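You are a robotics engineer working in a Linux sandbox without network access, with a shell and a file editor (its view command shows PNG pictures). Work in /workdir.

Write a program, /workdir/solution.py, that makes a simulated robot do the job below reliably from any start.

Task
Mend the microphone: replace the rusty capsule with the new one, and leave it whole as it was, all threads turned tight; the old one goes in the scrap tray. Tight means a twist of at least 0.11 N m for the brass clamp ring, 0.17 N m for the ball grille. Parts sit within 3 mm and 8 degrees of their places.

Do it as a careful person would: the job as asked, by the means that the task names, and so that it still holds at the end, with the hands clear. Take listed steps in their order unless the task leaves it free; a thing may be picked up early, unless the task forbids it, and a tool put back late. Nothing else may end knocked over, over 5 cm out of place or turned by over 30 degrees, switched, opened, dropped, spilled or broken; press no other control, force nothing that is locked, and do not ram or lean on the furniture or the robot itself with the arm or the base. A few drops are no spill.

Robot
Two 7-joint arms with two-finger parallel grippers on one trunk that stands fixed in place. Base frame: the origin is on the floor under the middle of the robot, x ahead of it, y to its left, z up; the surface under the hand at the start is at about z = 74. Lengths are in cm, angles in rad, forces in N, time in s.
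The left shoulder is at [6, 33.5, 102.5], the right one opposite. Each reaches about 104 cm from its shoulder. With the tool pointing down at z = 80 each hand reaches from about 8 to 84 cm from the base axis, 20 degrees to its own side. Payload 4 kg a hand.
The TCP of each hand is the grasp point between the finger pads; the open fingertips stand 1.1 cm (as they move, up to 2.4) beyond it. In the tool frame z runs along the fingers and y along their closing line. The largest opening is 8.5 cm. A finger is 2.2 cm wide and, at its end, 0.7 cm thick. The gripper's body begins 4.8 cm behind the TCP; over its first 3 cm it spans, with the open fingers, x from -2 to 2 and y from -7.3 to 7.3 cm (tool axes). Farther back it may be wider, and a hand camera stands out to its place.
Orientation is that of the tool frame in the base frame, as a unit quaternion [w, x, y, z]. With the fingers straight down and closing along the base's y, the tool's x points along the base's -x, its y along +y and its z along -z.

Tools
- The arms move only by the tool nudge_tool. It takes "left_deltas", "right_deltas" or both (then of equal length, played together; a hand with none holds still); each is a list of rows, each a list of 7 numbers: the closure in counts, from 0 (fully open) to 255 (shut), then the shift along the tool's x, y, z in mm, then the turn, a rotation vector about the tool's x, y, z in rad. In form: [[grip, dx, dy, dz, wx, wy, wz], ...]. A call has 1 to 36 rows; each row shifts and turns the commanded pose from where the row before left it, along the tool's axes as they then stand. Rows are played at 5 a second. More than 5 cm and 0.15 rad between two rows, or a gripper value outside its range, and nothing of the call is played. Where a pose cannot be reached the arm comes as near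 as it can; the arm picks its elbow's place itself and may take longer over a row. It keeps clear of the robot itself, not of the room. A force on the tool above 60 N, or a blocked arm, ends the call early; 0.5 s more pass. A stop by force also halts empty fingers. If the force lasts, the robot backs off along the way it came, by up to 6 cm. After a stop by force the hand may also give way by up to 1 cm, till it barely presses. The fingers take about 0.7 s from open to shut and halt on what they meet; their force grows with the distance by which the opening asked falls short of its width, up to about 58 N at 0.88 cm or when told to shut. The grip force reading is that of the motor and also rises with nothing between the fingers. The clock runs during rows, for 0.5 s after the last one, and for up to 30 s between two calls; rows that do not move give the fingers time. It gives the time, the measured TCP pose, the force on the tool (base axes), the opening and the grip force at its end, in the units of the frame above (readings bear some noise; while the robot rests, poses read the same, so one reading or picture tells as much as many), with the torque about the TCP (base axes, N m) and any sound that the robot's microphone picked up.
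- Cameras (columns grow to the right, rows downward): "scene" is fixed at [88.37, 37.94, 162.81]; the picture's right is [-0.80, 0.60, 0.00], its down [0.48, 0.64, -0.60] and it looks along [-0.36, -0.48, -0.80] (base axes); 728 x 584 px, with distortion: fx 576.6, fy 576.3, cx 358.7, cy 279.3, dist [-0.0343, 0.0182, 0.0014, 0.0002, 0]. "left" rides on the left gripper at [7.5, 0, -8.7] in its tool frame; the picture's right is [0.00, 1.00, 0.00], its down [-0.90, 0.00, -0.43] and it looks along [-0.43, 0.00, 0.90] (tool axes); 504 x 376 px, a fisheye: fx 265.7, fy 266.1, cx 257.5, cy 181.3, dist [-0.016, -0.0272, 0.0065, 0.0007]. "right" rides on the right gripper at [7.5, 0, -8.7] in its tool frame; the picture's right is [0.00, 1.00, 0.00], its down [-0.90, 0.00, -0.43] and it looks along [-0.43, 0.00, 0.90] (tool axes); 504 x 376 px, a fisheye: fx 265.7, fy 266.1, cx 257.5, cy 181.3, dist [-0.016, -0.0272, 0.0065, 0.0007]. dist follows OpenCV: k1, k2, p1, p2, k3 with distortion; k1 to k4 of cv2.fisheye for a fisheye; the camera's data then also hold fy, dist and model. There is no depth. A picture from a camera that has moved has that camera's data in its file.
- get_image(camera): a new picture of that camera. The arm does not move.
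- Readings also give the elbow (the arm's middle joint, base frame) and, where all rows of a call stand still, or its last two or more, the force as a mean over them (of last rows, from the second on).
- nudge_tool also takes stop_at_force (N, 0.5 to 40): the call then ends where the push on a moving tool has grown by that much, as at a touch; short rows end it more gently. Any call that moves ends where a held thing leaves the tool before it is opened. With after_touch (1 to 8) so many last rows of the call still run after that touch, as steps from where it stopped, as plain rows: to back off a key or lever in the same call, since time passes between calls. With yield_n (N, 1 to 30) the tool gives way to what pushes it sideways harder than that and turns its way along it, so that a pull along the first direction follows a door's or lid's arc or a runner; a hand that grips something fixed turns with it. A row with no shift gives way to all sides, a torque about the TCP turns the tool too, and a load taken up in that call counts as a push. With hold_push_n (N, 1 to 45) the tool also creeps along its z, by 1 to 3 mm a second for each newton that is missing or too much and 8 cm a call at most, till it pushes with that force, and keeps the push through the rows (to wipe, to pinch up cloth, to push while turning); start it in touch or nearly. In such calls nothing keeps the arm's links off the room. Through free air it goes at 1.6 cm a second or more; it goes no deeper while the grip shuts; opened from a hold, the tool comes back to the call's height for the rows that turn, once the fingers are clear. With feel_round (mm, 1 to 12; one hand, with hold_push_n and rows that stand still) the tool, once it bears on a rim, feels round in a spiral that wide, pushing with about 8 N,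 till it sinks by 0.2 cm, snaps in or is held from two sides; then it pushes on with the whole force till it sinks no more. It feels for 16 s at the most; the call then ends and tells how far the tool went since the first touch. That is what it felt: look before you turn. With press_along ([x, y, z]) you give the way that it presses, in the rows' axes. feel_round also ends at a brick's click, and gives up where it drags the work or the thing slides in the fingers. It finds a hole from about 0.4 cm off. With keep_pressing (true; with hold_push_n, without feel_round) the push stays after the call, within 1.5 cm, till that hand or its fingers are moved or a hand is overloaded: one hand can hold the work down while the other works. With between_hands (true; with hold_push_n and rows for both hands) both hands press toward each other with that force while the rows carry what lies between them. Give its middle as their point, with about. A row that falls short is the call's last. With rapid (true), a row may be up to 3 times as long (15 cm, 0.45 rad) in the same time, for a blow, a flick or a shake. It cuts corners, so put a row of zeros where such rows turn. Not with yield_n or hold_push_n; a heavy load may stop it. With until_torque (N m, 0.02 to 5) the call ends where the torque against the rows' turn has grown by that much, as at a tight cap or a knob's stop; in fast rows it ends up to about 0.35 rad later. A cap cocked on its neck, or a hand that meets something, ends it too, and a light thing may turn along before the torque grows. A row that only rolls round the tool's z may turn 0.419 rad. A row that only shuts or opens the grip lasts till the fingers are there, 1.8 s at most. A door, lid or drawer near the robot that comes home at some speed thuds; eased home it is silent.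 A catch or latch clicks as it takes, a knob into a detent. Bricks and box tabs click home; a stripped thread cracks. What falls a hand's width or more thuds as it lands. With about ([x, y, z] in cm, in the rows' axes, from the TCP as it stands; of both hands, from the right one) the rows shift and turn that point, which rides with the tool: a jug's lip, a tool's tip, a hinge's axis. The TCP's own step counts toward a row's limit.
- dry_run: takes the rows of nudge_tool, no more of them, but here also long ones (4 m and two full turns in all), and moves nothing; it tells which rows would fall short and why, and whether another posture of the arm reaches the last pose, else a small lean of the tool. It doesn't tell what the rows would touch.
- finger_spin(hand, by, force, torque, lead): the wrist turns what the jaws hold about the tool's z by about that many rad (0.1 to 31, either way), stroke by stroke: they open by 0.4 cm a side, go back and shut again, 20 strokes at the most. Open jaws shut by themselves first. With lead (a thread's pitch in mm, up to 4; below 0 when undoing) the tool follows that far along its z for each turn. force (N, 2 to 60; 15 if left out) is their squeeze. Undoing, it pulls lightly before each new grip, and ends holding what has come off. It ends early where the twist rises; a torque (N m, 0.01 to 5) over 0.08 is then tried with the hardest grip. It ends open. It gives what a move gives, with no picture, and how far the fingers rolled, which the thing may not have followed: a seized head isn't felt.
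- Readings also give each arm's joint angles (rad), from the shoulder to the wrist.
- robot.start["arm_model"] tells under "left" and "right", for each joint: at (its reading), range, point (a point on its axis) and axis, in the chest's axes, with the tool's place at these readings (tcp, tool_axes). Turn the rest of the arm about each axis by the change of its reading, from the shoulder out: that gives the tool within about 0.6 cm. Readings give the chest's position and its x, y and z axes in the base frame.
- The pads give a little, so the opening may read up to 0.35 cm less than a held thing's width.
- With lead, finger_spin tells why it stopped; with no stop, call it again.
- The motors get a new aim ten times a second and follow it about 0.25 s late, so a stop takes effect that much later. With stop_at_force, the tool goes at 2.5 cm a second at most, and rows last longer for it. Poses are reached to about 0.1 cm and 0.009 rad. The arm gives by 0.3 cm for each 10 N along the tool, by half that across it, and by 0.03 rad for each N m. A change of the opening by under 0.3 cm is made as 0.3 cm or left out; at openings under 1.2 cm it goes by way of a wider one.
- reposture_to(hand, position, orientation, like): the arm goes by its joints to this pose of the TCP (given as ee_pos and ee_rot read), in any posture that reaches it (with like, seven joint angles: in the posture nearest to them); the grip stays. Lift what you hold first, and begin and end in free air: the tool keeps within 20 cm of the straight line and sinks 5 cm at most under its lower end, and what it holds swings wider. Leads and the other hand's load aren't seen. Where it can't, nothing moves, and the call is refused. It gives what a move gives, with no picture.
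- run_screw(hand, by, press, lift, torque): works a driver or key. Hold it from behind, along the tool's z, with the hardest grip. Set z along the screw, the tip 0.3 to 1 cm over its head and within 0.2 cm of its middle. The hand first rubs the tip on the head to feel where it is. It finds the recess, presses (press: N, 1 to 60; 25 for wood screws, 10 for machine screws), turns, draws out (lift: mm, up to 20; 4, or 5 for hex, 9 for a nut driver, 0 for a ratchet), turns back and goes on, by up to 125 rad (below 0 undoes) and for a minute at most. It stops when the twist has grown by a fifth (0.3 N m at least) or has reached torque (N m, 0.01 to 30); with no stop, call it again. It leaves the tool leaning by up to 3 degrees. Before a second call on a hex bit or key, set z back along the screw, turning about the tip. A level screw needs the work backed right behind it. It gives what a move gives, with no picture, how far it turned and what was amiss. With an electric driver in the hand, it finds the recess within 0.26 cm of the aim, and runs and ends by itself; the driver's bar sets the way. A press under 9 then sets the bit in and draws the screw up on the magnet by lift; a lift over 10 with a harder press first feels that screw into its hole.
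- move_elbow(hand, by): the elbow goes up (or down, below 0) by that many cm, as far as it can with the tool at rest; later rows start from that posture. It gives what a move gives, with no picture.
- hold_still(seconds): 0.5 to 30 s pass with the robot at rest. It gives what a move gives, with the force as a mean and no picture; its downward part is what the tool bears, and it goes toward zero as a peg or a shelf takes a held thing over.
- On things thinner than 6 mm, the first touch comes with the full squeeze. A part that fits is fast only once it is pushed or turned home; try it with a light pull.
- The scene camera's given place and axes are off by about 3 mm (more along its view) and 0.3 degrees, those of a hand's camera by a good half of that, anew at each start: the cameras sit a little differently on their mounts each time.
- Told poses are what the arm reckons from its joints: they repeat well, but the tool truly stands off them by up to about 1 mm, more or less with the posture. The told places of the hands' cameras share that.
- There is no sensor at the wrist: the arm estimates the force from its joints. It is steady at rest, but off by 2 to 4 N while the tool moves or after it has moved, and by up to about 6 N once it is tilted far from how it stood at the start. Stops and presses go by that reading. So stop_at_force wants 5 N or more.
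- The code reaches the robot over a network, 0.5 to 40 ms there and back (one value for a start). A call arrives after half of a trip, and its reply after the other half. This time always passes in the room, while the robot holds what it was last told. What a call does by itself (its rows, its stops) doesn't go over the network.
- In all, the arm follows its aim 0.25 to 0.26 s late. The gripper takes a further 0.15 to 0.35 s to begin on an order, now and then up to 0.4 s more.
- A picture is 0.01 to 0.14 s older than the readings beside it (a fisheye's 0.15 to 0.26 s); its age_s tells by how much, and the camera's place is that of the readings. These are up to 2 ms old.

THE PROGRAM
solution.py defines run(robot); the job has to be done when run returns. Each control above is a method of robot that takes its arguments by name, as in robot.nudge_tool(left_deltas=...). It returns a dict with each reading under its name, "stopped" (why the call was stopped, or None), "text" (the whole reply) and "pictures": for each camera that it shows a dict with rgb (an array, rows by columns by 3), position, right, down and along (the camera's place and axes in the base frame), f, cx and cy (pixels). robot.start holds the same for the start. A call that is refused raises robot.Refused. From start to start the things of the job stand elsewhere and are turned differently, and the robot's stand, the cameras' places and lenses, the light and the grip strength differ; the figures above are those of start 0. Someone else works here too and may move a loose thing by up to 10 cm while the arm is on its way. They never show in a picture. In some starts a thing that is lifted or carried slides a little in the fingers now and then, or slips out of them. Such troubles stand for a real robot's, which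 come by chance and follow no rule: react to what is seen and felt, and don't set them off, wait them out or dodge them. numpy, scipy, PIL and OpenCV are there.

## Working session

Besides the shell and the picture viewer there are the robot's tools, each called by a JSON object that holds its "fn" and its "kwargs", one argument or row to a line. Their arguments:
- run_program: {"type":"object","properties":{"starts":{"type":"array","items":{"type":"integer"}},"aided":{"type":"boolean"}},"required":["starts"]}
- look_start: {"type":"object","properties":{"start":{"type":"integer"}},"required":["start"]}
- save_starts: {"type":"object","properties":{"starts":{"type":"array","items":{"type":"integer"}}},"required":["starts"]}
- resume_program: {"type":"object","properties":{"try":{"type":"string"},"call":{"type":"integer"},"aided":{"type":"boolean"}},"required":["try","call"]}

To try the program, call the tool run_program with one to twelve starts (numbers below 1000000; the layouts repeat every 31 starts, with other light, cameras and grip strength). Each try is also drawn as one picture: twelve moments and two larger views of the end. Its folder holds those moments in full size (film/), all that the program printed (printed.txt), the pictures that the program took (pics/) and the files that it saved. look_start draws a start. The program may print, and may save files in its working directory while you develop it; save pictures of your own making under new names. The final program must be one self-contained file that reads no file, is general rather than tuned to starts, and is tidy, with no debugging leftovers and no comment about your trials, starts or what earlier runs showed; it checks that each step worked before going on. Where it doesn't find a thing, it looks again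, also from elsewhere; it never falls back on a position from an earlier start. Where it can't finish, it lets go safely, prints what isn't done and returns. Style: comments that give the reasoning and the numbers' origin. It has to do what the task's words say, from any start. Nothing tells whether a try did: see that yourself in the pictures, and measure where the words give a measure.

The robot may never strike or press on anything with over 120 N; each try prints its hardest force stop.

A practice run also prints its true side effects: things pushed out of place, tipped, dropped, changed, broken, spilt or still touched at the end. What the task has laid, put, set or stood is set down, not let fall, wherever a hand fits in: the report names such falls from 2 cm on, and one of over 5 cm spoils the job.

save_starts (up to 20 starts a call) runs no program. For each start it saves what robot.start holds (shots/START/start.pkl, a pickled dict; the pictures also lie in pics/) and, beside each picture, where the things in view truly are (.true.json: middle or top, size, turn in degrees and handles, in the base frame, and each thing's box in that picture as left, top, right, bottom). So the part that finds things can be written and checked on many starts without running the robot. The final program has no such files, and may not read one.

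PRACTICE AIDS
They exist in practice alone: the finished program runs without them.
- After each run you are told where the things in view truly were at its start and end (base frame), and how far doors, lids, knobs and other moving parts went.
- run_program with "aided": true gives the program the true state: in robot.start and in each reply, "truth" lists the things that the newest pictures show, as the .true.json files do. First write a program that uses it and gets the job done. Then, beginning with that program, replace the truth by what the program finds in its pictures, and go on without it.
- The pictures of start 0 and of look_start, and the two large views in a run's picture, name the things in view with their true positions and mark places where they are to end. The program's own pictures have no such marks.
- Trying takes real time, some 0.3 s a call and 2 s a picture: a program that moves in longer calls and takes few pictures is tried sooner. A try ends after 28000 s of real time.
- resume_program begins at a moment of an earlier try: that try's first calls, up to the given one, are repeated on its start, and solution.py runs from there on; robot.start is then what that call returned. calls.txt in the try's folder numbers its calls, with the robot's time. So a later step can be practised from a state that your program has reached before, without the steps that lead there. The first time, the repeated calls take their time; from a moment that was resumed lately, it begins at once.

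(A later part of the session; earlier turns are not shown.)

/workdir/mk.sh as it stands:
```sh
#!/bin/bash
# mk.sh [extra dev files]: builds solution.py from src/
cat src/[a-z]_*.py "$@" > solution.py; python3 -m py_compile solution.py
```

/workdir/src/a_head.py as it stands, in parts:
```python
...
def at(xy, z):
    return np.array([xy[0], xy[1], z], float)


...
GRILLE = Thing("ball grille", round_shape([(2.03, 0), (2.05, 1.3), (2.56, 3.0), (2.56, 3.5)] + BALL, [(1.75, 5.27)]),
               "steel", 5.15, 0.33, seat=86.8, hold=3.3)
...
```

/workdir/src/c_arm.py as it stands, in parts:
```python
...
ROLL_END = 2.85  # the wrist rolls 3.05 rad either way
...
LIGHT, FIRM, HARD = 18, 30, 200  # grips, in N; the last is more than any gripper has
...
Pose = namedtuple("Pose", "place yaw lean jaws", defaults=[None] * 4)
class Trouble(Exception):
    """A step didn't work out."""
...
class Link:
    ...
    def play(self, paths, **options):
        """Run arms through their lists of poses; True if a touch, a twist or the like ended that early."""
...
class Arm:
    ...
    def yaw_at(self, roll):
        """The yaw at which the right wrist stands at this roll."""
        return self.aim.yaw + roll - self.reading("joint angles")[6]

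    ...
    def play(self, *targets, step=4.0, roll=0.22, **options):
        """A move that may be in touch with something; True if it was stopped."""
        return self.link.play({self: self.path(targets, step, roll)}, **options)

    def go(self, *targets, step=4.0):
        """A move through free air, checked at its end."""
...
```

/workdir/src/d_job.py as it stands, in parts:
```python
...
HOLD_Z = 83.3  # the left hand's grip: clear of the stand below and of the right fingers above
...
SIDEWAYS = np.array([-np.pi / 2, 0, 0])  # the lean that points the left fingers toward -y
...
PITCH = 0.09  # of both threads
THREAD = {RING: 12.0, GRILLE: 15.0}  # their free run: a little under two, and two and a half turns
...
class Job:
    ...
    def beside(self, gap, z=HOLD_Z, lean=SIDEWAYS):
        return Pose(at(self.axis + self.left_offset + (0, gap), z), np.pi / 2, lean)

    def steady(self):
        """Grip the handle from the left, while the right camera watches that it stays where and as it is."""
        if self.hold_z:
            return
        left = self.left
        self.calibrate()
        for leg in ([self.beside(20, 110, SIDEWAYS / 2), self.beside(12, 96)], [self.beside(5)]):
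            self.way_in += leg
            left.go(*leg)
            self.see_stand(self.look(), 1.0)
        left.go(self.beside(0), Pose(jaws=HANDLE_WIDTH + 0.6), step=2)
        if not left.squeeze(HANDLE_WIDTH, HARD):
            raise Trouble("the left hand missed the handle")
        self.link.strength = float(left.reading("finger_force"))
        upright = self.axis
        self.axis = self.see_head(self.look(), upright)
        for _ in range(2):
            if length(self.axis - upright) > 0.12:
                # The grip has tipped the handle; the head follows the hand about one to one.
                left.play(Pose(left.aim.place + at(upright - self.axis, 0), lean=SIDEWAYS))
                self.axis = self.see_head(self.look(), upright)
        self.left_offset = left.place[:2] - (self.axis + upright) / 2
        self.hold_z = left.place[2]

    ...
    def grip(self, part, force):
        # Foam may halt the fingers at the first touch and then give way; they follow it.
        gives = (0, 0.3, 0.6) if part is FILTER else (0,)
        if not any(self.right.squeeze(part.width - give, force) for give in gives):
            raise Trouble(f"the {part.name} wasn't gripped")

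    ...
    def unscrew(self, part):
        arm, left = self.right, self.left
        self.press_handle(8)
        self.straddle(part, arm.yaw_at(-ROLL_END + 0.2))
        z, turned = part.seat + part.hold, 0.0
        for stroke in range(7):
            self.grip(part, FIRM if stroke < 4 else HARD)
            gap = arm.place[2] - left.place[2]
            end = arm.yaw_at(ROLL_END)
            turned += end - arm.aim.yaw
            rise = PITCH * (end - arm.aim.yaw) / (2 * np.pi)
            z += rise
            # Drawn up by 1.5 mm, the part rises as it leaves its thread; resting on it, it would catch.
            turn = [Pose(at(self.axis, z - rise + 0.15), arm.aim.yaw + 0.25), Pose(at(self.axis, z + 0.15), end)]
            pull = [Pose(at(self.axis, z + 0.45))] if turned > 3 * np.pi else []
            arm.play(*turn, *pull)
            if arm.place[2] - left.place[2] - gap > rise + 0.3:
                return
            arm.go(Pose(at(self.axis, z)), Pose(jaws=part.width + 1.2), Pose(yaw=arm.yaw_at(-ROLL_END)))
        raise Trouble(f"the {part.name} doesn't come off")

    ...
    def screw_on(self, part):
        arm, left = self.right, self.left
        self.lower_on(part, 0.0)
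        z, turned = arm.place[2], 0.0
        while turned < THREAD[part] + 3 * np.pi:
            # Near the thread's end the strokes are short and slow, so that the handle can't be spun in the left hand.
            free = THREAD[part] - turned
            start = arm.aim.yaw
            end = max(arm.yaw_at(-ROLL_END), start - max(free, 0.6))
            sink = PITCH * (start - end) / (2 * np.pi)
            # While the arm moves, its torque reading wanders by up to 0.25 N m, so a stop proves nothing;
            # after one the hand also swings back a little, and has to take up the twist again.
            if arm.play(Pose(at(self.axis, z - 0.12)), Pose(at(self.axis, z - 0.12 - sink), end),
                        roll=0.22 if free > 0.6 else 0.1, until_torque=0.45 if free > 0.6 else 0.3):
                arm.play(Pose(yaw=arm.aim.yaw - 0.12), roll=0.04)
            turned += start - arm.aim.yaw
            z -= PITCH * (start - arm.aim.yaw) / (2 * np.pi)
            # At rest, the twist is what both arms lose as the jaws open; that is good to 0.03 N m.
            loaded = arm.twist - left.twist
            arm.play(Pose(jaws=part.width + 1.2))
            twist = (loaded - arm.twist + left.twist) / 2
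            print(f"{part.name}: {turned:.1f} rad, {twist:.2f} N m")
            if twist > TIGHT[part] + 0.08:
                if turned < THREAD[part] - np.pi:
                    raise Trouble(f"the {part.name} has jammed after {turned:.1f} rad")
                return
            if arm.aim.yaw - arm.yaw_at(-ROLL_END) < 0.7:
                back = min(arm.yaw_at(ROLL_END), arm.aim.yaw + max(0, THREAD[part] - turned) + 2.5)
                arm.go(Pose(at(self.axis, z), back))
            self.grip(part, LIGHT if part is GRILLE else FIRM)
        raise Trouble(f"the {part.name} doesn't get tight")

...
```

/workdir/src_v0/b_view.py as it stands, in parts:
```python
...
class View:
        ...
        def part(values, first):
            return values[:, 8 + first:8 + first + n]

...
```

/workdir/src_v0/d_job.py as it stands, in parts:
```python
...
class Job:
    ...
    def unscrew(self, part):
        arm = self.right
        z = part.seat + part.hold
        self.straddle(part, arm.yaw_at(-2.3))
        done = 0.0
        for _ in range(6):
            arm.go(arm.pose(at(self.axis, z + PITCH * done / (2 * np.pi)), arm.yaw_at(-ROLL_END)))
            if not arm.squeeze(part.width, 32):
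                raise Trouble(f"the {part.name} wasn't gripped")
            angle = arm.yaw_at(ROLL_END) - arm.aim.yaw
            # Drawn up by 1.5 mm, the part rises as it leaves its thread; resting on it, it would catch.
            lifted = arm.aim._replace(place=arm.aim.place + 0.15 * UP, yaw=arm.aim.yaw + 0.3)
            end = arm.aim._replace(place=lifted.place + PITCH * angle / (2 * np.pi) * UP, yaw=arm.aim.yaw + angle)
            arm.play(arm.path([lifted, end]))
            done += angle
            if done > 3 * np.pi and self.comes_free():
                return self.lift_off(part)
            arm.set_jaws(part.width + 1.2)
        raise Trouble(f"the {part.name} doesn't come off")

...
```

```bash
cd /workdir && python3 - <<'E'
p='src/d_job.py'; s=open(p).read()
def rep(a,b):
    global s
    assert s.count(a)==1,a
    s=s.replace(a,b)
rep('''        for leg in ([self.beside(20, 110, SIDEWAYS / 2), self.beside(12, 96)], [self.beside(5)]):
''','''        # The camera's mount reaches 5.3 cm down, so the hand stays higher till that has passed the tray.
        for leg in ([self.beside(20, 110, SIDEWAYS / 2), self.beside(12, 96)], [self.beside(5, HOLD_Z + 1.5)]):
''')
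a=s.index("        z, turned = part.seat + part.hold, 0.0\n        for stroke in range(7):"); b=s.index("            arm.go(Pose(at(self.axis, z)), Pose(jaws=part.width + 1.2), Pose(yaw=arm.yaw_at(-ROLL_END)))")
s=s[:a]+'''        z = part.seat + part.hold
        for stroke in range(7):
            self.grip(part, FIRM if stroke < 4 else HARD)
            gap, end = arm.place[2] - left.place[2], arm.yaw_at(ROLL_END)
            rise = PITCH * (end - arm.aim.yaw) / (2 * np.pi)
            # At the top of its thread a part blocks unless it is drawn up, so each stroke draws it by 1.5 mm,
            # and the first is preceded by a pull, in case it has dropped back there.
            turn = [Pose(at(self.axis, z + 0.15), arm.aim.yaw + 0.25), Pose(at(self.axis, z + rise + 0.15), end)]
            z += rise
            for poses in [turn] if stroke else [[], turn]:
                arm.play(*poses, Pose(at(self.axis, z + 0.6)))
                if arm.place[2] - left.place[2] - gap > 0.35:  # on its thread, the hands part by 0.2 cm at most
                    return
'''+s[b:]
a=s.index("        z, turned = arm.place[2], 0.0\n"); b=s.index("            turned += start - arm.aim.yaw")
s=s[:a]+'''        z, turned = arm.place[2], 0.0
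        arm.play(Pose(jaws=part.width + 1.2))  # so that it settles square, in case it has tipped in the fingers
        while turned < THREAD[part] + 3 * np.pi:
            self.grip(part, LIGHT if part is GRILLE else FIRM)
            # Once the part bears, the twist grows by 1.3 N m a rad, and from 0.45 on the handle may turn
            # in the left hand; so near the thread's end the strokes are short and slow.
            free = THREAD[part] - turned
            start = arm.aim.yaw
            end = max(arm.yaw_at(-ROLL_END), start - max(free, 0.35))
            sink = PITCH * (start - end) / (2 * np.pi)
            # While the arm moves, its torque reading wanders by up to 0.25 N m, so a stop proves nothing;
            # after one the hand also swings back a little, and has to take up the twist again.
            if arm.play(Pose(at(self.axis, z - 0.12)), Pose(at(self.axis, z - 0.12 - sink), end),
                        roll=0.22 if free > 0.35 else 0.09, until_torque=0.45):
                arm.play(Pose(yaw=arm.aim.yaw - 0.12), roll=0.04)
'''+s[b:]
rep('''            self.grip(part, LIGHT if part is GRILLE else FIRM)
        raise Trouble(f"the {part.name} doesn't get tight")''','''        raise Trouble(f"the {part.name} doesn't get tight")''')
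rep("TIGHT[part] + 0.08","TIGHT[part] + 0.1")
rep("that is good to 0.03 N m.","that is good to 0.05 N m.")
rep("if arm.aim.yaw - arm.yaw_at(-ROLL_END) < 0.7:","if arm.aim.yaw - arm.yaw_at(-ROLL_END) < 0.45:")
open(p,'w').write(s)
E
./mk.sh dev/log.py && timeout 500 python3 dev/fake.py 2>&1 | tail -30; sed -n 1,200p dev/fake.py
```

```text
clamp ring: 5.4 rad, 0.00 N m
clamp ring: 11.1 rad, 0.00 N m
clamp ring: 12.0 rad, 0.00 N m
clamp ring: 12.3 rad, 0.00 N m
clamp ring: 12.6 rad, 0.40 N m
ball grille: 5.4 rad, 0.00 N m
ball grille: 11.1 rad, 0.00 N m
ball grille: 15.0 rad, 0.00 N m
ball grille: 15.3 rad, 0.00 N m
ball grille: 15.6 rad, 0.40 N m
The microphone is mended.
ok 149 calls 37 pictures 335 s
# kinematic stand-in: checks row limits and code paths only
import sys,pickle,glob,numpy as np
exec(''.join(open(f).read() for f in sorted(glob.glob('src/[a-z]_*.py'))))
time.sleep=lambda s:0
S=int(sys.argv[1]) if len(sys.argv)>1 else 0
def ctx():
    f,names,part=sys._getframe(1),[],None
    while f:
        names.append(f.f_code.co_name); part=part or f.f_locals.get('part') if isinstance(f.f_locals.get('part'),Thing) or part else None; f=f.f_back
    return names,part
class Fake:
    class Refused(Exception): pass
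    def __init__(s):
        s.start=pickle.load(open(f'shots/{S}/start.pkl','rb')); s.now=dict(s.start); s.t=0; s.n=0; s.pics=0
        s.p={k:np.array(s.start[k+'_ee_pos']) for k in('left','right')}; s.R={k:DOWN.copy() for k in s.p}; s.j7=s.start['right_joint angles'][6]; s.turned=0; s.jaws={k:8.5 for k in s.p}
    def get_image(s,camera): s.pics+=1; s.t+=.4; return {'pictures':s.start['pictures']}
    def reposture_to(s,hand,position,orientation,like):
        s.p[hand]=np.array(position,float); s.R[hand]=Rotation.from_quat(np.roll(orientation,-1)).as_matrix()
        if hand=='right': s.j7=like[6]
        s.now.update({hand+'_ee_pos':list(position),hand+'_ee_rot':list(orientation),'right_joint angles':[0]*6+[s.j7]}); return dict(s.now)
    def hold_still(s,seconds): return s.now
    def nudge_tool(s,**a):
        names,part=ctx(); stopped=None; s.n+=1; s.t+=.6; text=''; tz=0
        if 'scrap' in names: part=OLD
        if 'plug_in' in names: part=NEW
        for k in s.p:
            rows=a.get(k+'_deltas')
            if rows is None: continue
            assert 1<=len(rows)<=36
            for r in rows:
                d,w=np.array(r[1:4])/10,np.array(r[4:])
                assert 0<=r[0]<=255 and length(d)<=5 and (length(w)<=.15 or (length(d)<=.1 and length(w[:2])<.02 and length(w)<.419)),(names,r)
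                s.p[k]=s.p[k]+s.R[k]@d; s.R[k]=s.R[k]@rot(w); s.t+=.2
                j=8.5*(1-r[0]/255)
                if abs(j-s.jaws[k])>.01 and length(d)+length(w)<1e-5: s.t+=.6
                s.jaws[k]=j
                if k=='right':
                    s.j7-=w[2]; assert abs(s.j7)<3.06,(names,s.j7)
                    if 'stop_at_force' in a and ('set_down' in names or 'lower_on' in names):
                        floor=(part.seat+.1 if 'lower_on' in names else TRAY_FLOOR if 'scrap' in names else TABLE)+part.hold
                        if s.p[k][2]<floor: stopped='force'; break
                    if 'until_torque' in a:
                        s.turned+=w[2]
                        if s.turned>THREAD[part]+.5: stopped='torque'; s.turned=0; break
            W=HANDLE_WIDTH if k=='left' else part.width if part else 0
            if k=='right' and 'screw_on' in names and s.turned==0 and s.jaws[k]<W: tz=.4
            s.now.update({k+'_ee_pos':list(s.p[k]),k+'_ee_rot':list(np.roll(Rotation.from_matrix(s.R[k]).as_quat(),1)),k+'_opening':max(W,s.jaws[k]),k+'_finger_force':50*(s.jaws[k]<W),k+'_torque':[0,0,2*tz]})
        if len(a)>=2 and 'unplug' in names: text='heard: pop'
        if 'push_home' in names: text='heard: snap'
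        s.now.update({'right_joint angles':[0]*6+[s.j7],'stopped':stopped,'text':text}); return dict(s.now)
_init=View.__init__; _cache={}
def init(self,pic,eye=None):
    if id(pic) not in _cache: _init(self,pic); _cache[id(pic)]=dict(self.__dict__)
    self.__dict__.update(_cache[id(pic)]); self.eye=self.eye.copy()
View.__init__=init
_fit=View.fit
def fit(self,shape,place,turn=np.eye(3),*a,**k):
    return _fit(self,shape,place,turn,*a,**k) if sys._getframe(1).f_code.co_name=='find' else Fit(np.array(place,float),turn,.9)
View.fit=fit
_find=View.find; _fc={}
def find(self,t):
    if t in (STAND,BLOCK,TRAY):
        k=(id(self.picture),t)
        if k not in _fc: _fc[k]=_find(self,t)
        return _fc[k] or Fit(at(job.places.get(t,(60,0)),74),np.eye(3),.9)
    return Fit(at(job.places[t],74),np.eye(3),.9)
View.find=find; Job.in_tray=lambda *a: True; _cov=View.covers; View.covers=lambda s,*a: 1. if sys._getframe(1).f_code.co_name=='mount' else _cov(s,*a)
r=Fake(); job=Job(r); job.run(); print('ok',r.n,'calls',r.pics,'pictures',round(r.t),'s')
```

{"fn": "run_program", "kwargs": {
  "starts": [141,142,143,144,145,146,147,148,150,152,153,154],
  "aided": true
}}

```text
start 141: the program ran to its end; ended at 481 s after 253 calls; force stops 0; side effects: none; picture: runs/028_start141/film.png
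truly, at the start (base frame, cm): new capsule middle [63.8, -15.8, 76.7], turned 97.0 degrees; ball grille middle [59.0, -4.0, 89.7], turned 90.0 degrees; scrap tray top [60.8, 12.9, 74.4], turned 129.0 degrees; microphone leaflet middle [36.9, 1.4, 87.3], turned 98.0 degrees; microphone handle middle [59.0, -4.0, 82.0], turned 90.0 degrees; service stand middle [59.0, -4.0, 76.8], turned 90.0 degrees; scrap tray middle [60.8, 12.9, 75.2], turned 129.0 degrees; capsule block middle [63.8, -15.8, 74.9], turned 97.0 degrees
truly, at the end (base frame, cm): ball grille middle [59.0, -4.0, 89.7], turned -74.0 degrees; rusty capsule middle [60.7, 13.0, 76.2], turned 103.0 degrees; scrap tray top [60.9, 13.0, 74.4], turned 129.0 degrees; microphone handle middle [59.0, -4.0, 82.0], turned 76.0 degrees; capsule block middle [63.7, -15.8, 74.9], turned 97.0 degrees; service stand middle [59.0, -4.0, 76.8], turned 90.0 degrees; microphone leaflet middle [36.9, 1.4, 87.3], turned 98.0 degrees; scrap tray middle [60.9, 13.0, 75.2], turned 129.0 degrees
Trouble: the right arm stopped in row 2 (right hand): the held thing left the tool; the commanded pose is now the measured one.
clamp ring: 5.1 rad, 0.01 N m
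clamp ring: 5.7 rad, -0.03 N m
clamp ring: 10.8 rad, 0.04 N m
clamp ring: 11.3 rad, 0.05 N m
clamp ring: 12.0 rad, 0.02 N m
clamp ring: 12.3 rad, 0.15 N m
clamp ring: 12.7 rad, 0.40 N m
ball grille: 5.1 rad, -0.01 N m
ball grille: 5.6 rad, -0.01 N m
ball grille: 7.4 rad, 0.02 N m
ball grille: 10.9 rad, 0.03 N m
ball grille: 15.0 rad, 0.00 N m
ball grille: 15.3 rad, 0.10 N m
ball grille: 15.7 rad, 0.21 N m
ball grille: 16.0 rad, 0.52 N m
The microphone is mended.
real 2274 s, cpu 11 s

start 142: the program ran to its end; ended at 438 s after 219 calls; force stops 0; side effects: none; picture: runs/028_start142/film.png
truly, at the start (base frame, cm): new capsule middle [57.1, -10.9, 76.7], turned 87.0 degrees; ball grille middle [59.0, 6.0, 89.7], turned 90.0 degrees; scrap tray top [58.6, 28.0, 74.4], turned 120.0 degrees; microphone leaflet middle [37.3, 17.2, 87.3], turned 86.0 degrees; microphone handle middle [59.0, 6.0, 82.0], turned 90.0 degrees; capsule block middle [57.1, -10.9, 74.9], turned 87.0 degrees; service stand middle [59.0, 6.0, 76.8], turned 90.0 degrees
truly, at the end (base frame, cm): ball grille middle [59.0, 6.0, 89.7], turned -5.0 degrees; rusty capsule middle [56.4, 27.1, 75.5], turned 125.0 degrees; scrap tray top [58.6, 28.0, 74.4], turned 120.0 degrees; microphone handle middle [59.0, 6.0, 82.0], turned 84.0 degrees; capsule block middle [57.1, -10.9, 74.9], turned 87.0 degrees; service stand middle [59.0, 6.0, 76.8], turned 90.0 degrees; microphone leaflet middle [37.3, 17.2, 87.3], turned 86.0 degrees; scrap tray middle [58.6, 28.0, 75.2], turned 120.0 degrees
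clamp ring: 5.1 rad, 0.04 N m
clamp ring: 10.4 rad, -0.04 N m
clamp ring: 12.0 rad, 0.01 N m
clamp ring: 12.3 rad, 0.09 N m
clamp ring: 12.8 rad, 0.41 N m
ball grille: 5.2 rad, 0.04 N m
ball grille: 10.5 rad, 0.04 N m
ball grille: 15.0 rad, 0.06 N m
ball grille: 15.3 rad, 0.08 N m
ball grille: 15.7 rad, 0.24 N m
ball grille: 16.1 rad, 0.48 N m
The microphone is mended.
real 2089 s, cpu 9 s

start 143: the program ran to its end; ended at 446 s after 221 calls; force stops 0; side effects: none; picture: runs/028_start143/film.png
truly, at the start (base frame, cm): new capsule middle [66.4, -29.1, 76.7], turned 71.0 degrees; ball grille middle [69.0, -9.0, 89.7], turned 90.0 degrees; scrap tray top [67.2, 12.5, 74.4], turned 110.0 degrees; microphone leaflet middle [46.2, -10.0, 87.3], turned 82.0 degrees
truly, at the end (base frame, cm): ball grille middle [69.1, -9.0, 89.7], turned 28.0 degrees; rusty capsule middle [67.0, 12.6, 76.2], turned 92.0 degrees; scrap tray top [67.2, 12.5, 74.4], turned 110.0 degrees; microphone handle middle [69.1, -9.0, 82.0], turned 89.0 degrees; service stand middle [69.1, -9.0, 76.8], turned 90.0 degrees; capsule block middle [66.3, -29.1, 74.9], turned 71.0 degrees; microphone leaflet middle [46.2, -10.0, 87.3], turned 82.0 degrees; scrap tray middle [67.2, 12.5, 75.2], turned 110.0 degrees
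clamp ring: 5.5 rad, -0.03 N m
clamp ring: 10.8 rad, -0.03 N m
clamp ring: 11.7 rad, 0.04 N m
clamp ring: 12.0 rad, 0.01 N m
clamp ring: 12.4 rad, 0.13 N m
clamp ring: 12.7 rad, 0.18 N m
clamp ring: 12.9 rad, 0.47 N m
ball grille: 5.5 rad, 0.08 N m
ball grille: 10.8 rad, 0.03 N m
ball grille: 15.0 rad, -0.01 N m
ball grille: 15.3 rad, 0.08 N m
ball grille: 15.8 rad, 0.32 N m
The microphone is mended.
real 2059 s, cpu 9 s

start 144: the program ran to its end; ended at 452 s after 220 calls; force stops 0; side effects: none; picture: runs/028_start144/film.png
truly, at the start (base frame, cm): new capsule middle [72.5, -26.1, 76.7], turned 56.0 degrees; ball grille middle [69.0, -14.0, 89.7], turned 90.0 degrees; scrap tray top [63.6, 2.4, 74.4], turned 84.0 degrees; microphone leaflet middle [45.7, -16.5, 87.3], turned 94.0 degrees; microphone handle middle [69.0, -14.0, 82.0], turned 90.0 degrees; scrap tray middle [63.6, 2.4, 75.2], turned 84.0 degrees; service stand middle [69.0, -14.0, 76.8], turned 90.0 degrees; capsule block middle [72.5, -26.1, 74.9], turned 56.0 degrees
truly, at the end (base frame, cm): ball grille middle [69.0, -13.9, 89.7], turned 31.0 degrees; rusty capsule middle [63.5, 2.4, 76.2], turned 90.0 degrees; scrap tray top [63.7, 2.4, 74.4], turned 84.0 degrees; microphone handle middle [69.0, -13.9, 82.0], turned 83.0 degrees; capsule block middle [72.5, -26.0, 74.9], turned 56.0 degrees; service stand middle [69.1, -14.0, 76.8], turned 90.0 degrees; microphone leaflet middle [45.7, -16.5, 87.3], turned 94.0 degrees; scrap tray middle [63.7, 2.4, 75.2], turned 84.0 degrees
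clamp ring: 5.4 rad, -0.02 N m
clamp ring: 10.5 rad, 0.05 N m
clamp ring: 11.1 rad, -0.01 N m
clamp ring: 12.0 rad, 0.01 N m
clamp ring: 12.3 rad, 0.08 N m
clamp ring: 12.7 rad, 0.49 N m
ball grille: 5.4 rad, -0.02 N m
ball grille: 5.9 rad, 0.02 N m
ball grille: 11.2 rad, 0.09 N m
ball grille: 15.0 rad, -0.01 N m
ball grille: 15.3 rad, 0.15 N m
ball grille: 15.7 rad, 0.46 N m
The microphone is mended.
real 2026 s, cpu 9 s

start 145: the program ran to its end; ended at 466 s after 232 calls; force stops 0; side effects: none; picture: runs/028_start145/film.png
truly, at the start (base frame, cm): new capsule middle [62.3, -10.7, 76.7], turned 70.0 degrees; ball grille middle [64.0, 6.0, 89.7], turned 90.0 degrees; scrap tray top [64.4, 29.5, 74.4], turned 77.0 degrees; microphone leaflet middle [40.6, 9.0, 87.3], turned 80.0 degrees; microphone handle middle [64.0, 6.0, 82.0], turned 90.0 degrees
truly, at the end (base frame, cm): ball grille middle [64.0, 6.0, 89.7], turned 31.0 degrees; rusty capsule middle [61.8, 28.1, 75.5], turned 132.0 degrees; scrap tray top [64.4, 29.5, 74.4], turned 77.0 degrees; microphone handle middle [64.0, 6.0, 82.0], turned 90.0 degrees; capsule block middle [62.3, -10.7, 74.9], turned 70.0 degrees; service stand middle [64.0, 6.0, 76.8], turned 90.0 degrees; microphone leaflet middle [40.6, 9.0, 87.3], turned 80.0 degrees; scrap tray middle [64.4, 29.5, 75.2], turned 77.0 degrees
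Trouble: the new capsule isn't where it was.
Trouble: the clamp ring isn't where it was.
clamp ring: 5.3 rad, 0.05 N m
clamp ring: 10.8 rad, 0.02 N m
clamp ring: 12.0 rad, 0.03 N m
clamp ring: 12.3 rad, 0.23 N m
ball grille: 5.3 rad, -0.01 N m
ball grille: 10.7 rad, 0.01 N m
ball grille: 15.0 rad, 0.03 N m
ball grille: 15.3 rad, 0.11 N m
ball grille: 15.7 rad, 0.29 N m
The microphone is mended.
real 2125 s, cpu 11 s

start 146: the program ran to its end; ended at 454 s after 235 calls; force stops 0; side effects: none; picture: runs/028_start146/film.png
truly, at the start (base frame, cm): new capsule middle [62.0, -18.9, 76.7], turned 55.0 degrees; ball grille middle [64.0, 1.0, 89.7], turned 90.0 degrees; scrap tray top [69.1, 20.1, 74.4], turned 76.0 degrees; microphone leaflet middle [38.8, 8.4, 87.3], turned 93.0 degrees; microphone handle middle [64.0, 1.0, 82.0], turned 90.0 degrees; capsule block middle [62.0, -18.9, 74.9], turned 55.0 degrees; service stand middle [64.0, 1.0, 76.8], turned 90.0 degrees
truly, at the end (base frame, cm): ball grille middle [64.0, 1.0, 89.7], turned 24.0 degrees; rusty capsule middle [66.2, 19.4, 75.5], turned 144.0 degrees; scrap tray top [69.1, 20.1, 74.4], turned 76.0 degrees; microphone handle middle [64.0, 1.0, 82.0], turned 91.0 degrees; service stand middle [64.1, 1.0, 76.8], turned 90.0 degrees; capsule block middle [61.9, -18.8, 74.9], turned 55.0 degrees; microphone leaflet middle [38.8, 8.4, 87.3], turned 93.0 degrees; scrap tray middle [69.1, 20.1, 75.2], turned 76.0 degrees
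Trouble: the new capsule isn't where it was.
clamp ring: 5.3 rad, 0.01 N m
clamp ring: 10.5 rad, -0.04 N m
clamp ring: 12.0 rad, -0.01 N m
clamp ring: 12.3 rad, 0.12 N m
clamp ring: 12.7 rad, 0.24 N m
Trouble: the ball grille isn't where it was.
ball grille: 5.4 rad, -0.04 N m
ball grille: 6.2 rad, 0.03 N m
ball grille: 10.7 rad, 0.07 N m
ball grille: 15.0 rad, 0.09 N m
ball grille: 15.3 rad, 0.19 N m
ball grille: 15.7 rad, 0.30 N m
The microphone is mended.
real 2142 s, cpu 10 s

start 147: the program ran to its end; ended at 479 s after 242 calls; force stops 0; side effects: none; picture: runs/028_start147/film.png
truly, at the start (base frame, cm): new capsule middle [68.8, -27.1, 76.7], turned 109.0 degrees; ball grille middle [64.0, -14.0, 89.7], turned 90.0 degrees; scrap tray top [65.6, 3.2, 74.4], turned 75.0 degrees; microphone leaflet middle [40.3, -20.2, 87.3], turned 92.0 degrees; microphone handle middle [64.0, -14.0, 82.0], turned 90.0 degrees; scrap tray middle [65.6, 3.2, 75.2], turned 75.0 degrees; service stand middle [64.0, -14.0, 76.8], turned 90.0 degrees; capsule block middle [68.8, -27.1, 74.9], turned 109.0 degrees
truly, at the end (base frame, cm): ball grille middle [64.0, -14.0, 89.7], turned 129.0 degrees; rusty capsule middle [65.5, 3.4, 76.2], turned 90.0 degrees; scrap tray top [65.6, 3.3, 74.4], turned 75.0 degrees; microphone handle middle [64.0, -14.0, 82.0], turned 89.0 degrees; capsule block middle [68.7, -27.2, 74.9], turned 109.0 degrees; service stand middle [64.0, -14.0, 76.8], turned 90.0 degrees; microphone leaflet middle [40.3, -20.2, 87.3], turned 92.0 degrees; scrap tray middle [65.6, 3.3, 75.2], turned 75.0 degrees
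clamp ring: 5.3 rad, 0.07 N m
clamp ring: 5.9 rad, 0.02 N m
clamp ring: 11.0 rad, -0.04 N m
clamp ring: 11.6 rad, 0.02 N m
clamp ring: 12.0 rad, 0.01 N m
clamp ring: 12.3 rad, 0.14 N m
clamp ring: 12.7 rad, 0.18 N m
clamp ring: 13.1 rad, 0.31 N m
Trouble: the ball grille isn't where it was.
ball grille: 5.4 rad, 0.05 N m
ball grille: 5.9 rad, 0.02 N m
ball grille: 11.0 rad, 0.03 N m
ball grille: 11.6 rad, 0.04 N m
ball grille: 15.0 rad, 0.04 N m
ball grille: 15.3 rad, 0.15 N m
ball grille: 15.7 rad, 0.29 N m
The microphone is mended.
real 2135 s, cpu 9 s

start 148: the program ran to its end; ended at 492 s after 241 calls; force stops 0; side effects: none; picture: runs/028_start148/film.png
truly, at the start (base frame, cm): new capsule middle [73.3, -26.0, 76.7], turned 62.0 degrees; ball grille middle [69.0, -9.0, 89.7], turned 90.0 degrees; scrap tray top [70.8, 7.1, 74.4], turned 98.0 degrees; microphone leaflet middle [48.6, -21.1, 87.3], turned 87.0 degrees; microphone handle middle [69.0, -9.0, 82.0], turned 90.0 degrees; scrap tray middle [70.8, 7.1, 75.2], turned 98.0 degrees
truly, at the end (base frame, cm): ball grille middle [69.2, -8.8, 89.7], turned -36.0 degrees; rusty capsule middle [70.9, 7.1, 76.2], turned 90.0 degrees; scrap tray top [70.8, 7.1, 74.4], turned 98.0 degrees; microphone handle middle [69.2, -8.8, 82.0], turned 76.0 degrees; microphone leaflet middle [48.6, -21.1, 87.3], turned 87.0 degrees; capsule block middle [73.3, -26.1, 74.9], turned 62.0 degrees; service stand middle [69.2, -8.8, 76.8], turned 90.0 degrees; scrap tray middle [70.8, 7.1, 75.2], turned 98.0 degrees
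Trouble: the ball grille has left the fingers.
clamp ring: 5.5 rad, 0.10 N m
clamp ring: 10.8 rad, 0.06 N m
clamp ring: 12.0 rad, -0.02 N m
clamp ring: 12.3 rad, 0.12 N m
clamp ring: 12.7 rad, 0.17 N m
clamp ring: 12.9 rad, 0.32 N m
ball grille: 5.4 rad, -0.02 N m
ball grille: 10.8 rad, 0.05 N m
ball grille: 15.0 rad, -0.05 N m
ball grille: 15.3 rad, 0.06 N m
ball grille: 15.7 rad, 0.14 N m
ball grille: 16.1 rad, 0.68 N m
The microphone is mended.
real 2399 s, cpu 10 s

start 150: the program ran to its end; ended at 443 s after 230 calls; force stops 0; side effects: none; picture: runs/028_start150/film.png
truly, at the start (base frame, cm): new capsule middle [60.1, -16.7, 76.7], turned 81.0 degrees; ball grille middle [59.0, 1.0, 89.7], turned 90.0 degrees; scrap tray top [63.6, 17.9, 74.4], turned 115.0 degrees; microphone leaflet middle [37.8, 10.2, 87.3], turned 97.0 degrees; microphone handle middle [59.0, 1.0, 82.0], turned 90.0 degrees; capsule block middle [60.1, -16.7, 74.9], turned 81.0 degrees; scrap tray middle [63.6, 17.9, 75.2], turned 115.0 degrees
truly, at the end (base frame, cm): ball grille middle [59.0, 1.0, 89.7], turned 2.0 degrees; rusty capsule middle [63.5, 17.9, 76.2], turned 92.0 degrees; scrap tray top [63.6, 17.9, 74.4], turned 115.0 degrees; microphone handle middle [59.0, 1.0, 82.0], turned 89.0 degrees; capsule block middle [60.1, -16.7, 74.9], turned 81.0 degrees; service stand middle [59.0, 1.0, 76.8], turned 90.0 degrees; microphone leaflet middle [37.8, 10.2, 87.3], turned 97.0 degrees; scrap tray middle [63.6, 17.9, 75.2], turned 115.0 degrees
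clamp ring: 5.1 rad, -0.01 N m
clamp ring: 5.6 rad, -0.01 N m
clamp ring: 10.8 rad, -0.08 N m
clamp ring: 11.2 rad, 0.05 N m
clamp ring: 12.0 rad, 0.06 N m
clamp ring: 12.3 rad, 0.13 N m
clamp ring: 12.8 rad, 0.35 N m
ball grille: 5.1 rad, 0.02 N m
ball grille: 5.6 rad, 0.01 N m
ball grille: 10.8 rad, 0.06 N m
ball grille: 11.3 rad, -0.05 N m
ball grille: 15.0 rad, 0.05 N m
ball grille: 15.3 rad, 0.15 N m
ball grille: 15.7 rad, 0.31 N m
The microphone is mended.
real 2008 s, cpu 9 s

start 152: the program ran to its end; ended at 278 s after 161 calls; force stops 0; side effects: none; picture: runs/028_start152/film.png
truly, at the start (base frame, cm): new capsule middle [60.9, -21.5, 76.7], turned 72.0 degrees; ball grille middle [64.0, -4.0, 89.7], turned 90.0 degrees; scrap tray top [68.6, 12.6, 74.4], turned 72.0 degrees; microphone leaflet middle [43.9, -2.9, 87.3], turned 94.0 degrees; microphone handle middle [64.0, -4.0, 82.0], turned 90.0 degrees; capsule block middle [60.9, -21.5, 74.9], turned 72.0 degrees
truly, at the end (base frame, cm): black pop filter middle [68.0, -28.8, 75.4], turned 90.0 degrees; new capsule middle [60.9, -21.5, 76.7], turned 72.0 degrees; brass clamp ring middle [58.0, -32.1, 74.7], turned 120.0 degrees; ball grille middle [70.5, -17.6, 76.9], turned 92.0 degrees; rusty capsule middle [68.7, 12.8, 76.2], turned 89.0 degrees; scrap tray top [68.6, 12.7, 74.4], turned 72.0 degrees; microphone handle middle [64.0, -4.0, 82.0], turned 90.0 degrees; capsule block middle [60.9, -21.5, 74.9], turned 72.0 degrees; service stand middle [64.0, -4.0, 76.8], turned 90.0 degrees; microphone leaflet middle [43.9, -2.9, 87.3], turned 94.0 degrees; scrap tray middle [68.6, 12.7, 75.2], turned 72.0 degrees
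Trouble: the rusty capsule isn't in the tray.
Trouble: the rusty capsule wasn't found.
Trouble: the rusty capsule wasn't found.
Trouble: the rusty capsule wasn't found.
Trouble: the rusty capsule wasn't found.
Not done: putting the rusty capsule in the tray, fitting the new capsule, fitting the clamp ring, fitting the pop filter, fitting the ball grille
real 1011 s, cpu 8 s

start 153: the program ran to its end; ended at 483 s after 247 calls; force stops 0; side effects: none; picture: runs/028_start153/film.png
truly, at the start (base frame, cm): new capsule middle [69.7, -15.9, 76.7], turned 61.0 degrees; ball grille middle [64.0, -4.0, 89.7], turned 90.0 degrees; scrap tray top [65.7, 14.4, 74.4], turned 75.0 degrees; microphone leaflet middle [41.0, 9.3, 87.3], turned 94.0 degrees; microphone handle middle [64.0, -4.0, 82.0], turned 90.0 degrees; scrap tray middle [65.7, 14.4, 75.2], turned 75.0 degrees; service stand middle [64.0, -4.0, 76.8], turned 90.0 degrees
truly, at the end (base frame, cm): ball grille middle [64.0, -4.0, 89.7], turned 18.0 degrees; rusty capsule middle [65.4, 14.5, 76.2], turned 91.0 degrees; scrap tray top [65.8, 14.4, 74.4], turned 75.0 degrees; microphone handle middle [64.0, -4.0, 82.0], turned 79.0 degrees; capsule block middle [69.7, -16.0, 74.9], turned 61.0 degrees; service stand middle [64.0, -4.0, 76.8], turned 90.0 degrees; microphone leaflet middle [41.0, 9.3, 87.3], turned 94.0 degrees; scrap tray middle [65.8, 14.4, 75.2], turned 75.0 degrees
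clamp ring: 5.3 rad, 0.03 N m
clamp ring: 5.7 rad, 0.02 N m
clamp ring: 7.0 rad, 0.02 N m
clamp ring: 11.1 rad, 0.07 N m
clamp ring: 12.0 rad, -0.09 N m
clamp ring: 12.3 rad, 0.12 N m
clamp ring: 12.7 rad, 0.16 N m
clamp ring: 13.0 rad, 0.59 N m
Trouble: the right arm stopped in row 3 (right hand): the held thing left the tool; the commanded pose is now the measured one.
ball grille: 5.2 rad, -0.04 N m
ball grille: 5.7 rad, 0.05 N m
ball grille: 11.0 rad, 0.04 N m
ball grille: 15.0 rad, 0.08 N m
ball grille: 15.3 rad, 0.11 N m
ball grille: 15.7 rad, 0.35 N m
The microphone is mended.
real 2255 s, cpu 10 s

start 154: the program ran to its end; ended at 454 s after 227 calls; force stops 0; side effects: none; picture: runs/028_start154/film.png
truly, at the start (base frame, cm): new capsule middle [63.0, -27.5, 76.7], turned 123.0 degrees; ball grille middle [59.0, -9.0, 89.7], turned 90.0 degrees; scrap tray top [54.2, 13.6, 74.4], turned 109.0 degrees; microphone leaflet middle [34.0, -6.5, 87.3], turned 83.0 degrees; scrap tray middle [54.2, 13.6, 75.2], turned 109.0 degrees; microphone handle middle [59.0, -9.0, 82.0], turned 90.0 degrees
truly, at the end (base frame, cm): ball grille middle [59.0, -9.0, 89.7], turned -71.0 degrees; rusty capsule middle [54.0, 13.6, 76.2], turned 90.0 degrees; scrap tray top [54.2, 13.7, 74.4], turned 109.0 degrees; microphone handle middle [59.0, -9.0, 82.0], turned 90.0 degrees; service stand middle [59.0, -9.0, 76.8], turned 90.0 degrees; capsule block middle [63.0, -27.5, 74.9], turned 123.0 degrees; microphone leaflet middle [34.0, -6.5, 87.3], turned 83.0 degrees; scrap tray middle [54.2, 13.7, 75.2], turned 109.0 degrees
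clamp ring: 5.2 rad, 0.07 N m
clamp ring: 5.8 rad, 0.01 N m
clamp ring: 10.8 rad, 0.02 N m
clamp ring: 11.4 rad, 0.02 N m
clamp ring: 12.0 rad, -0.01 N m
clamp ring: 12.3 rad, 0.01 N m
clamp ring: 12.7 rad, 0.26 N m
ball grille: 5.2 rad, 0.06 N m
ball grille: 5.8 rad, 0.02 N m
ball grille: 10.9 rad, 0.04 N m
ball grille: 11.5 rad, -0.03 N m
ball grille: 15.0 rad, 0.07 N m
ball grille: 15.3 rad, 0.22 N m
ball grille: 15.7 rad, 0.28 N m
The microphone is mended.
real 2004 s, cpu 9 s
```

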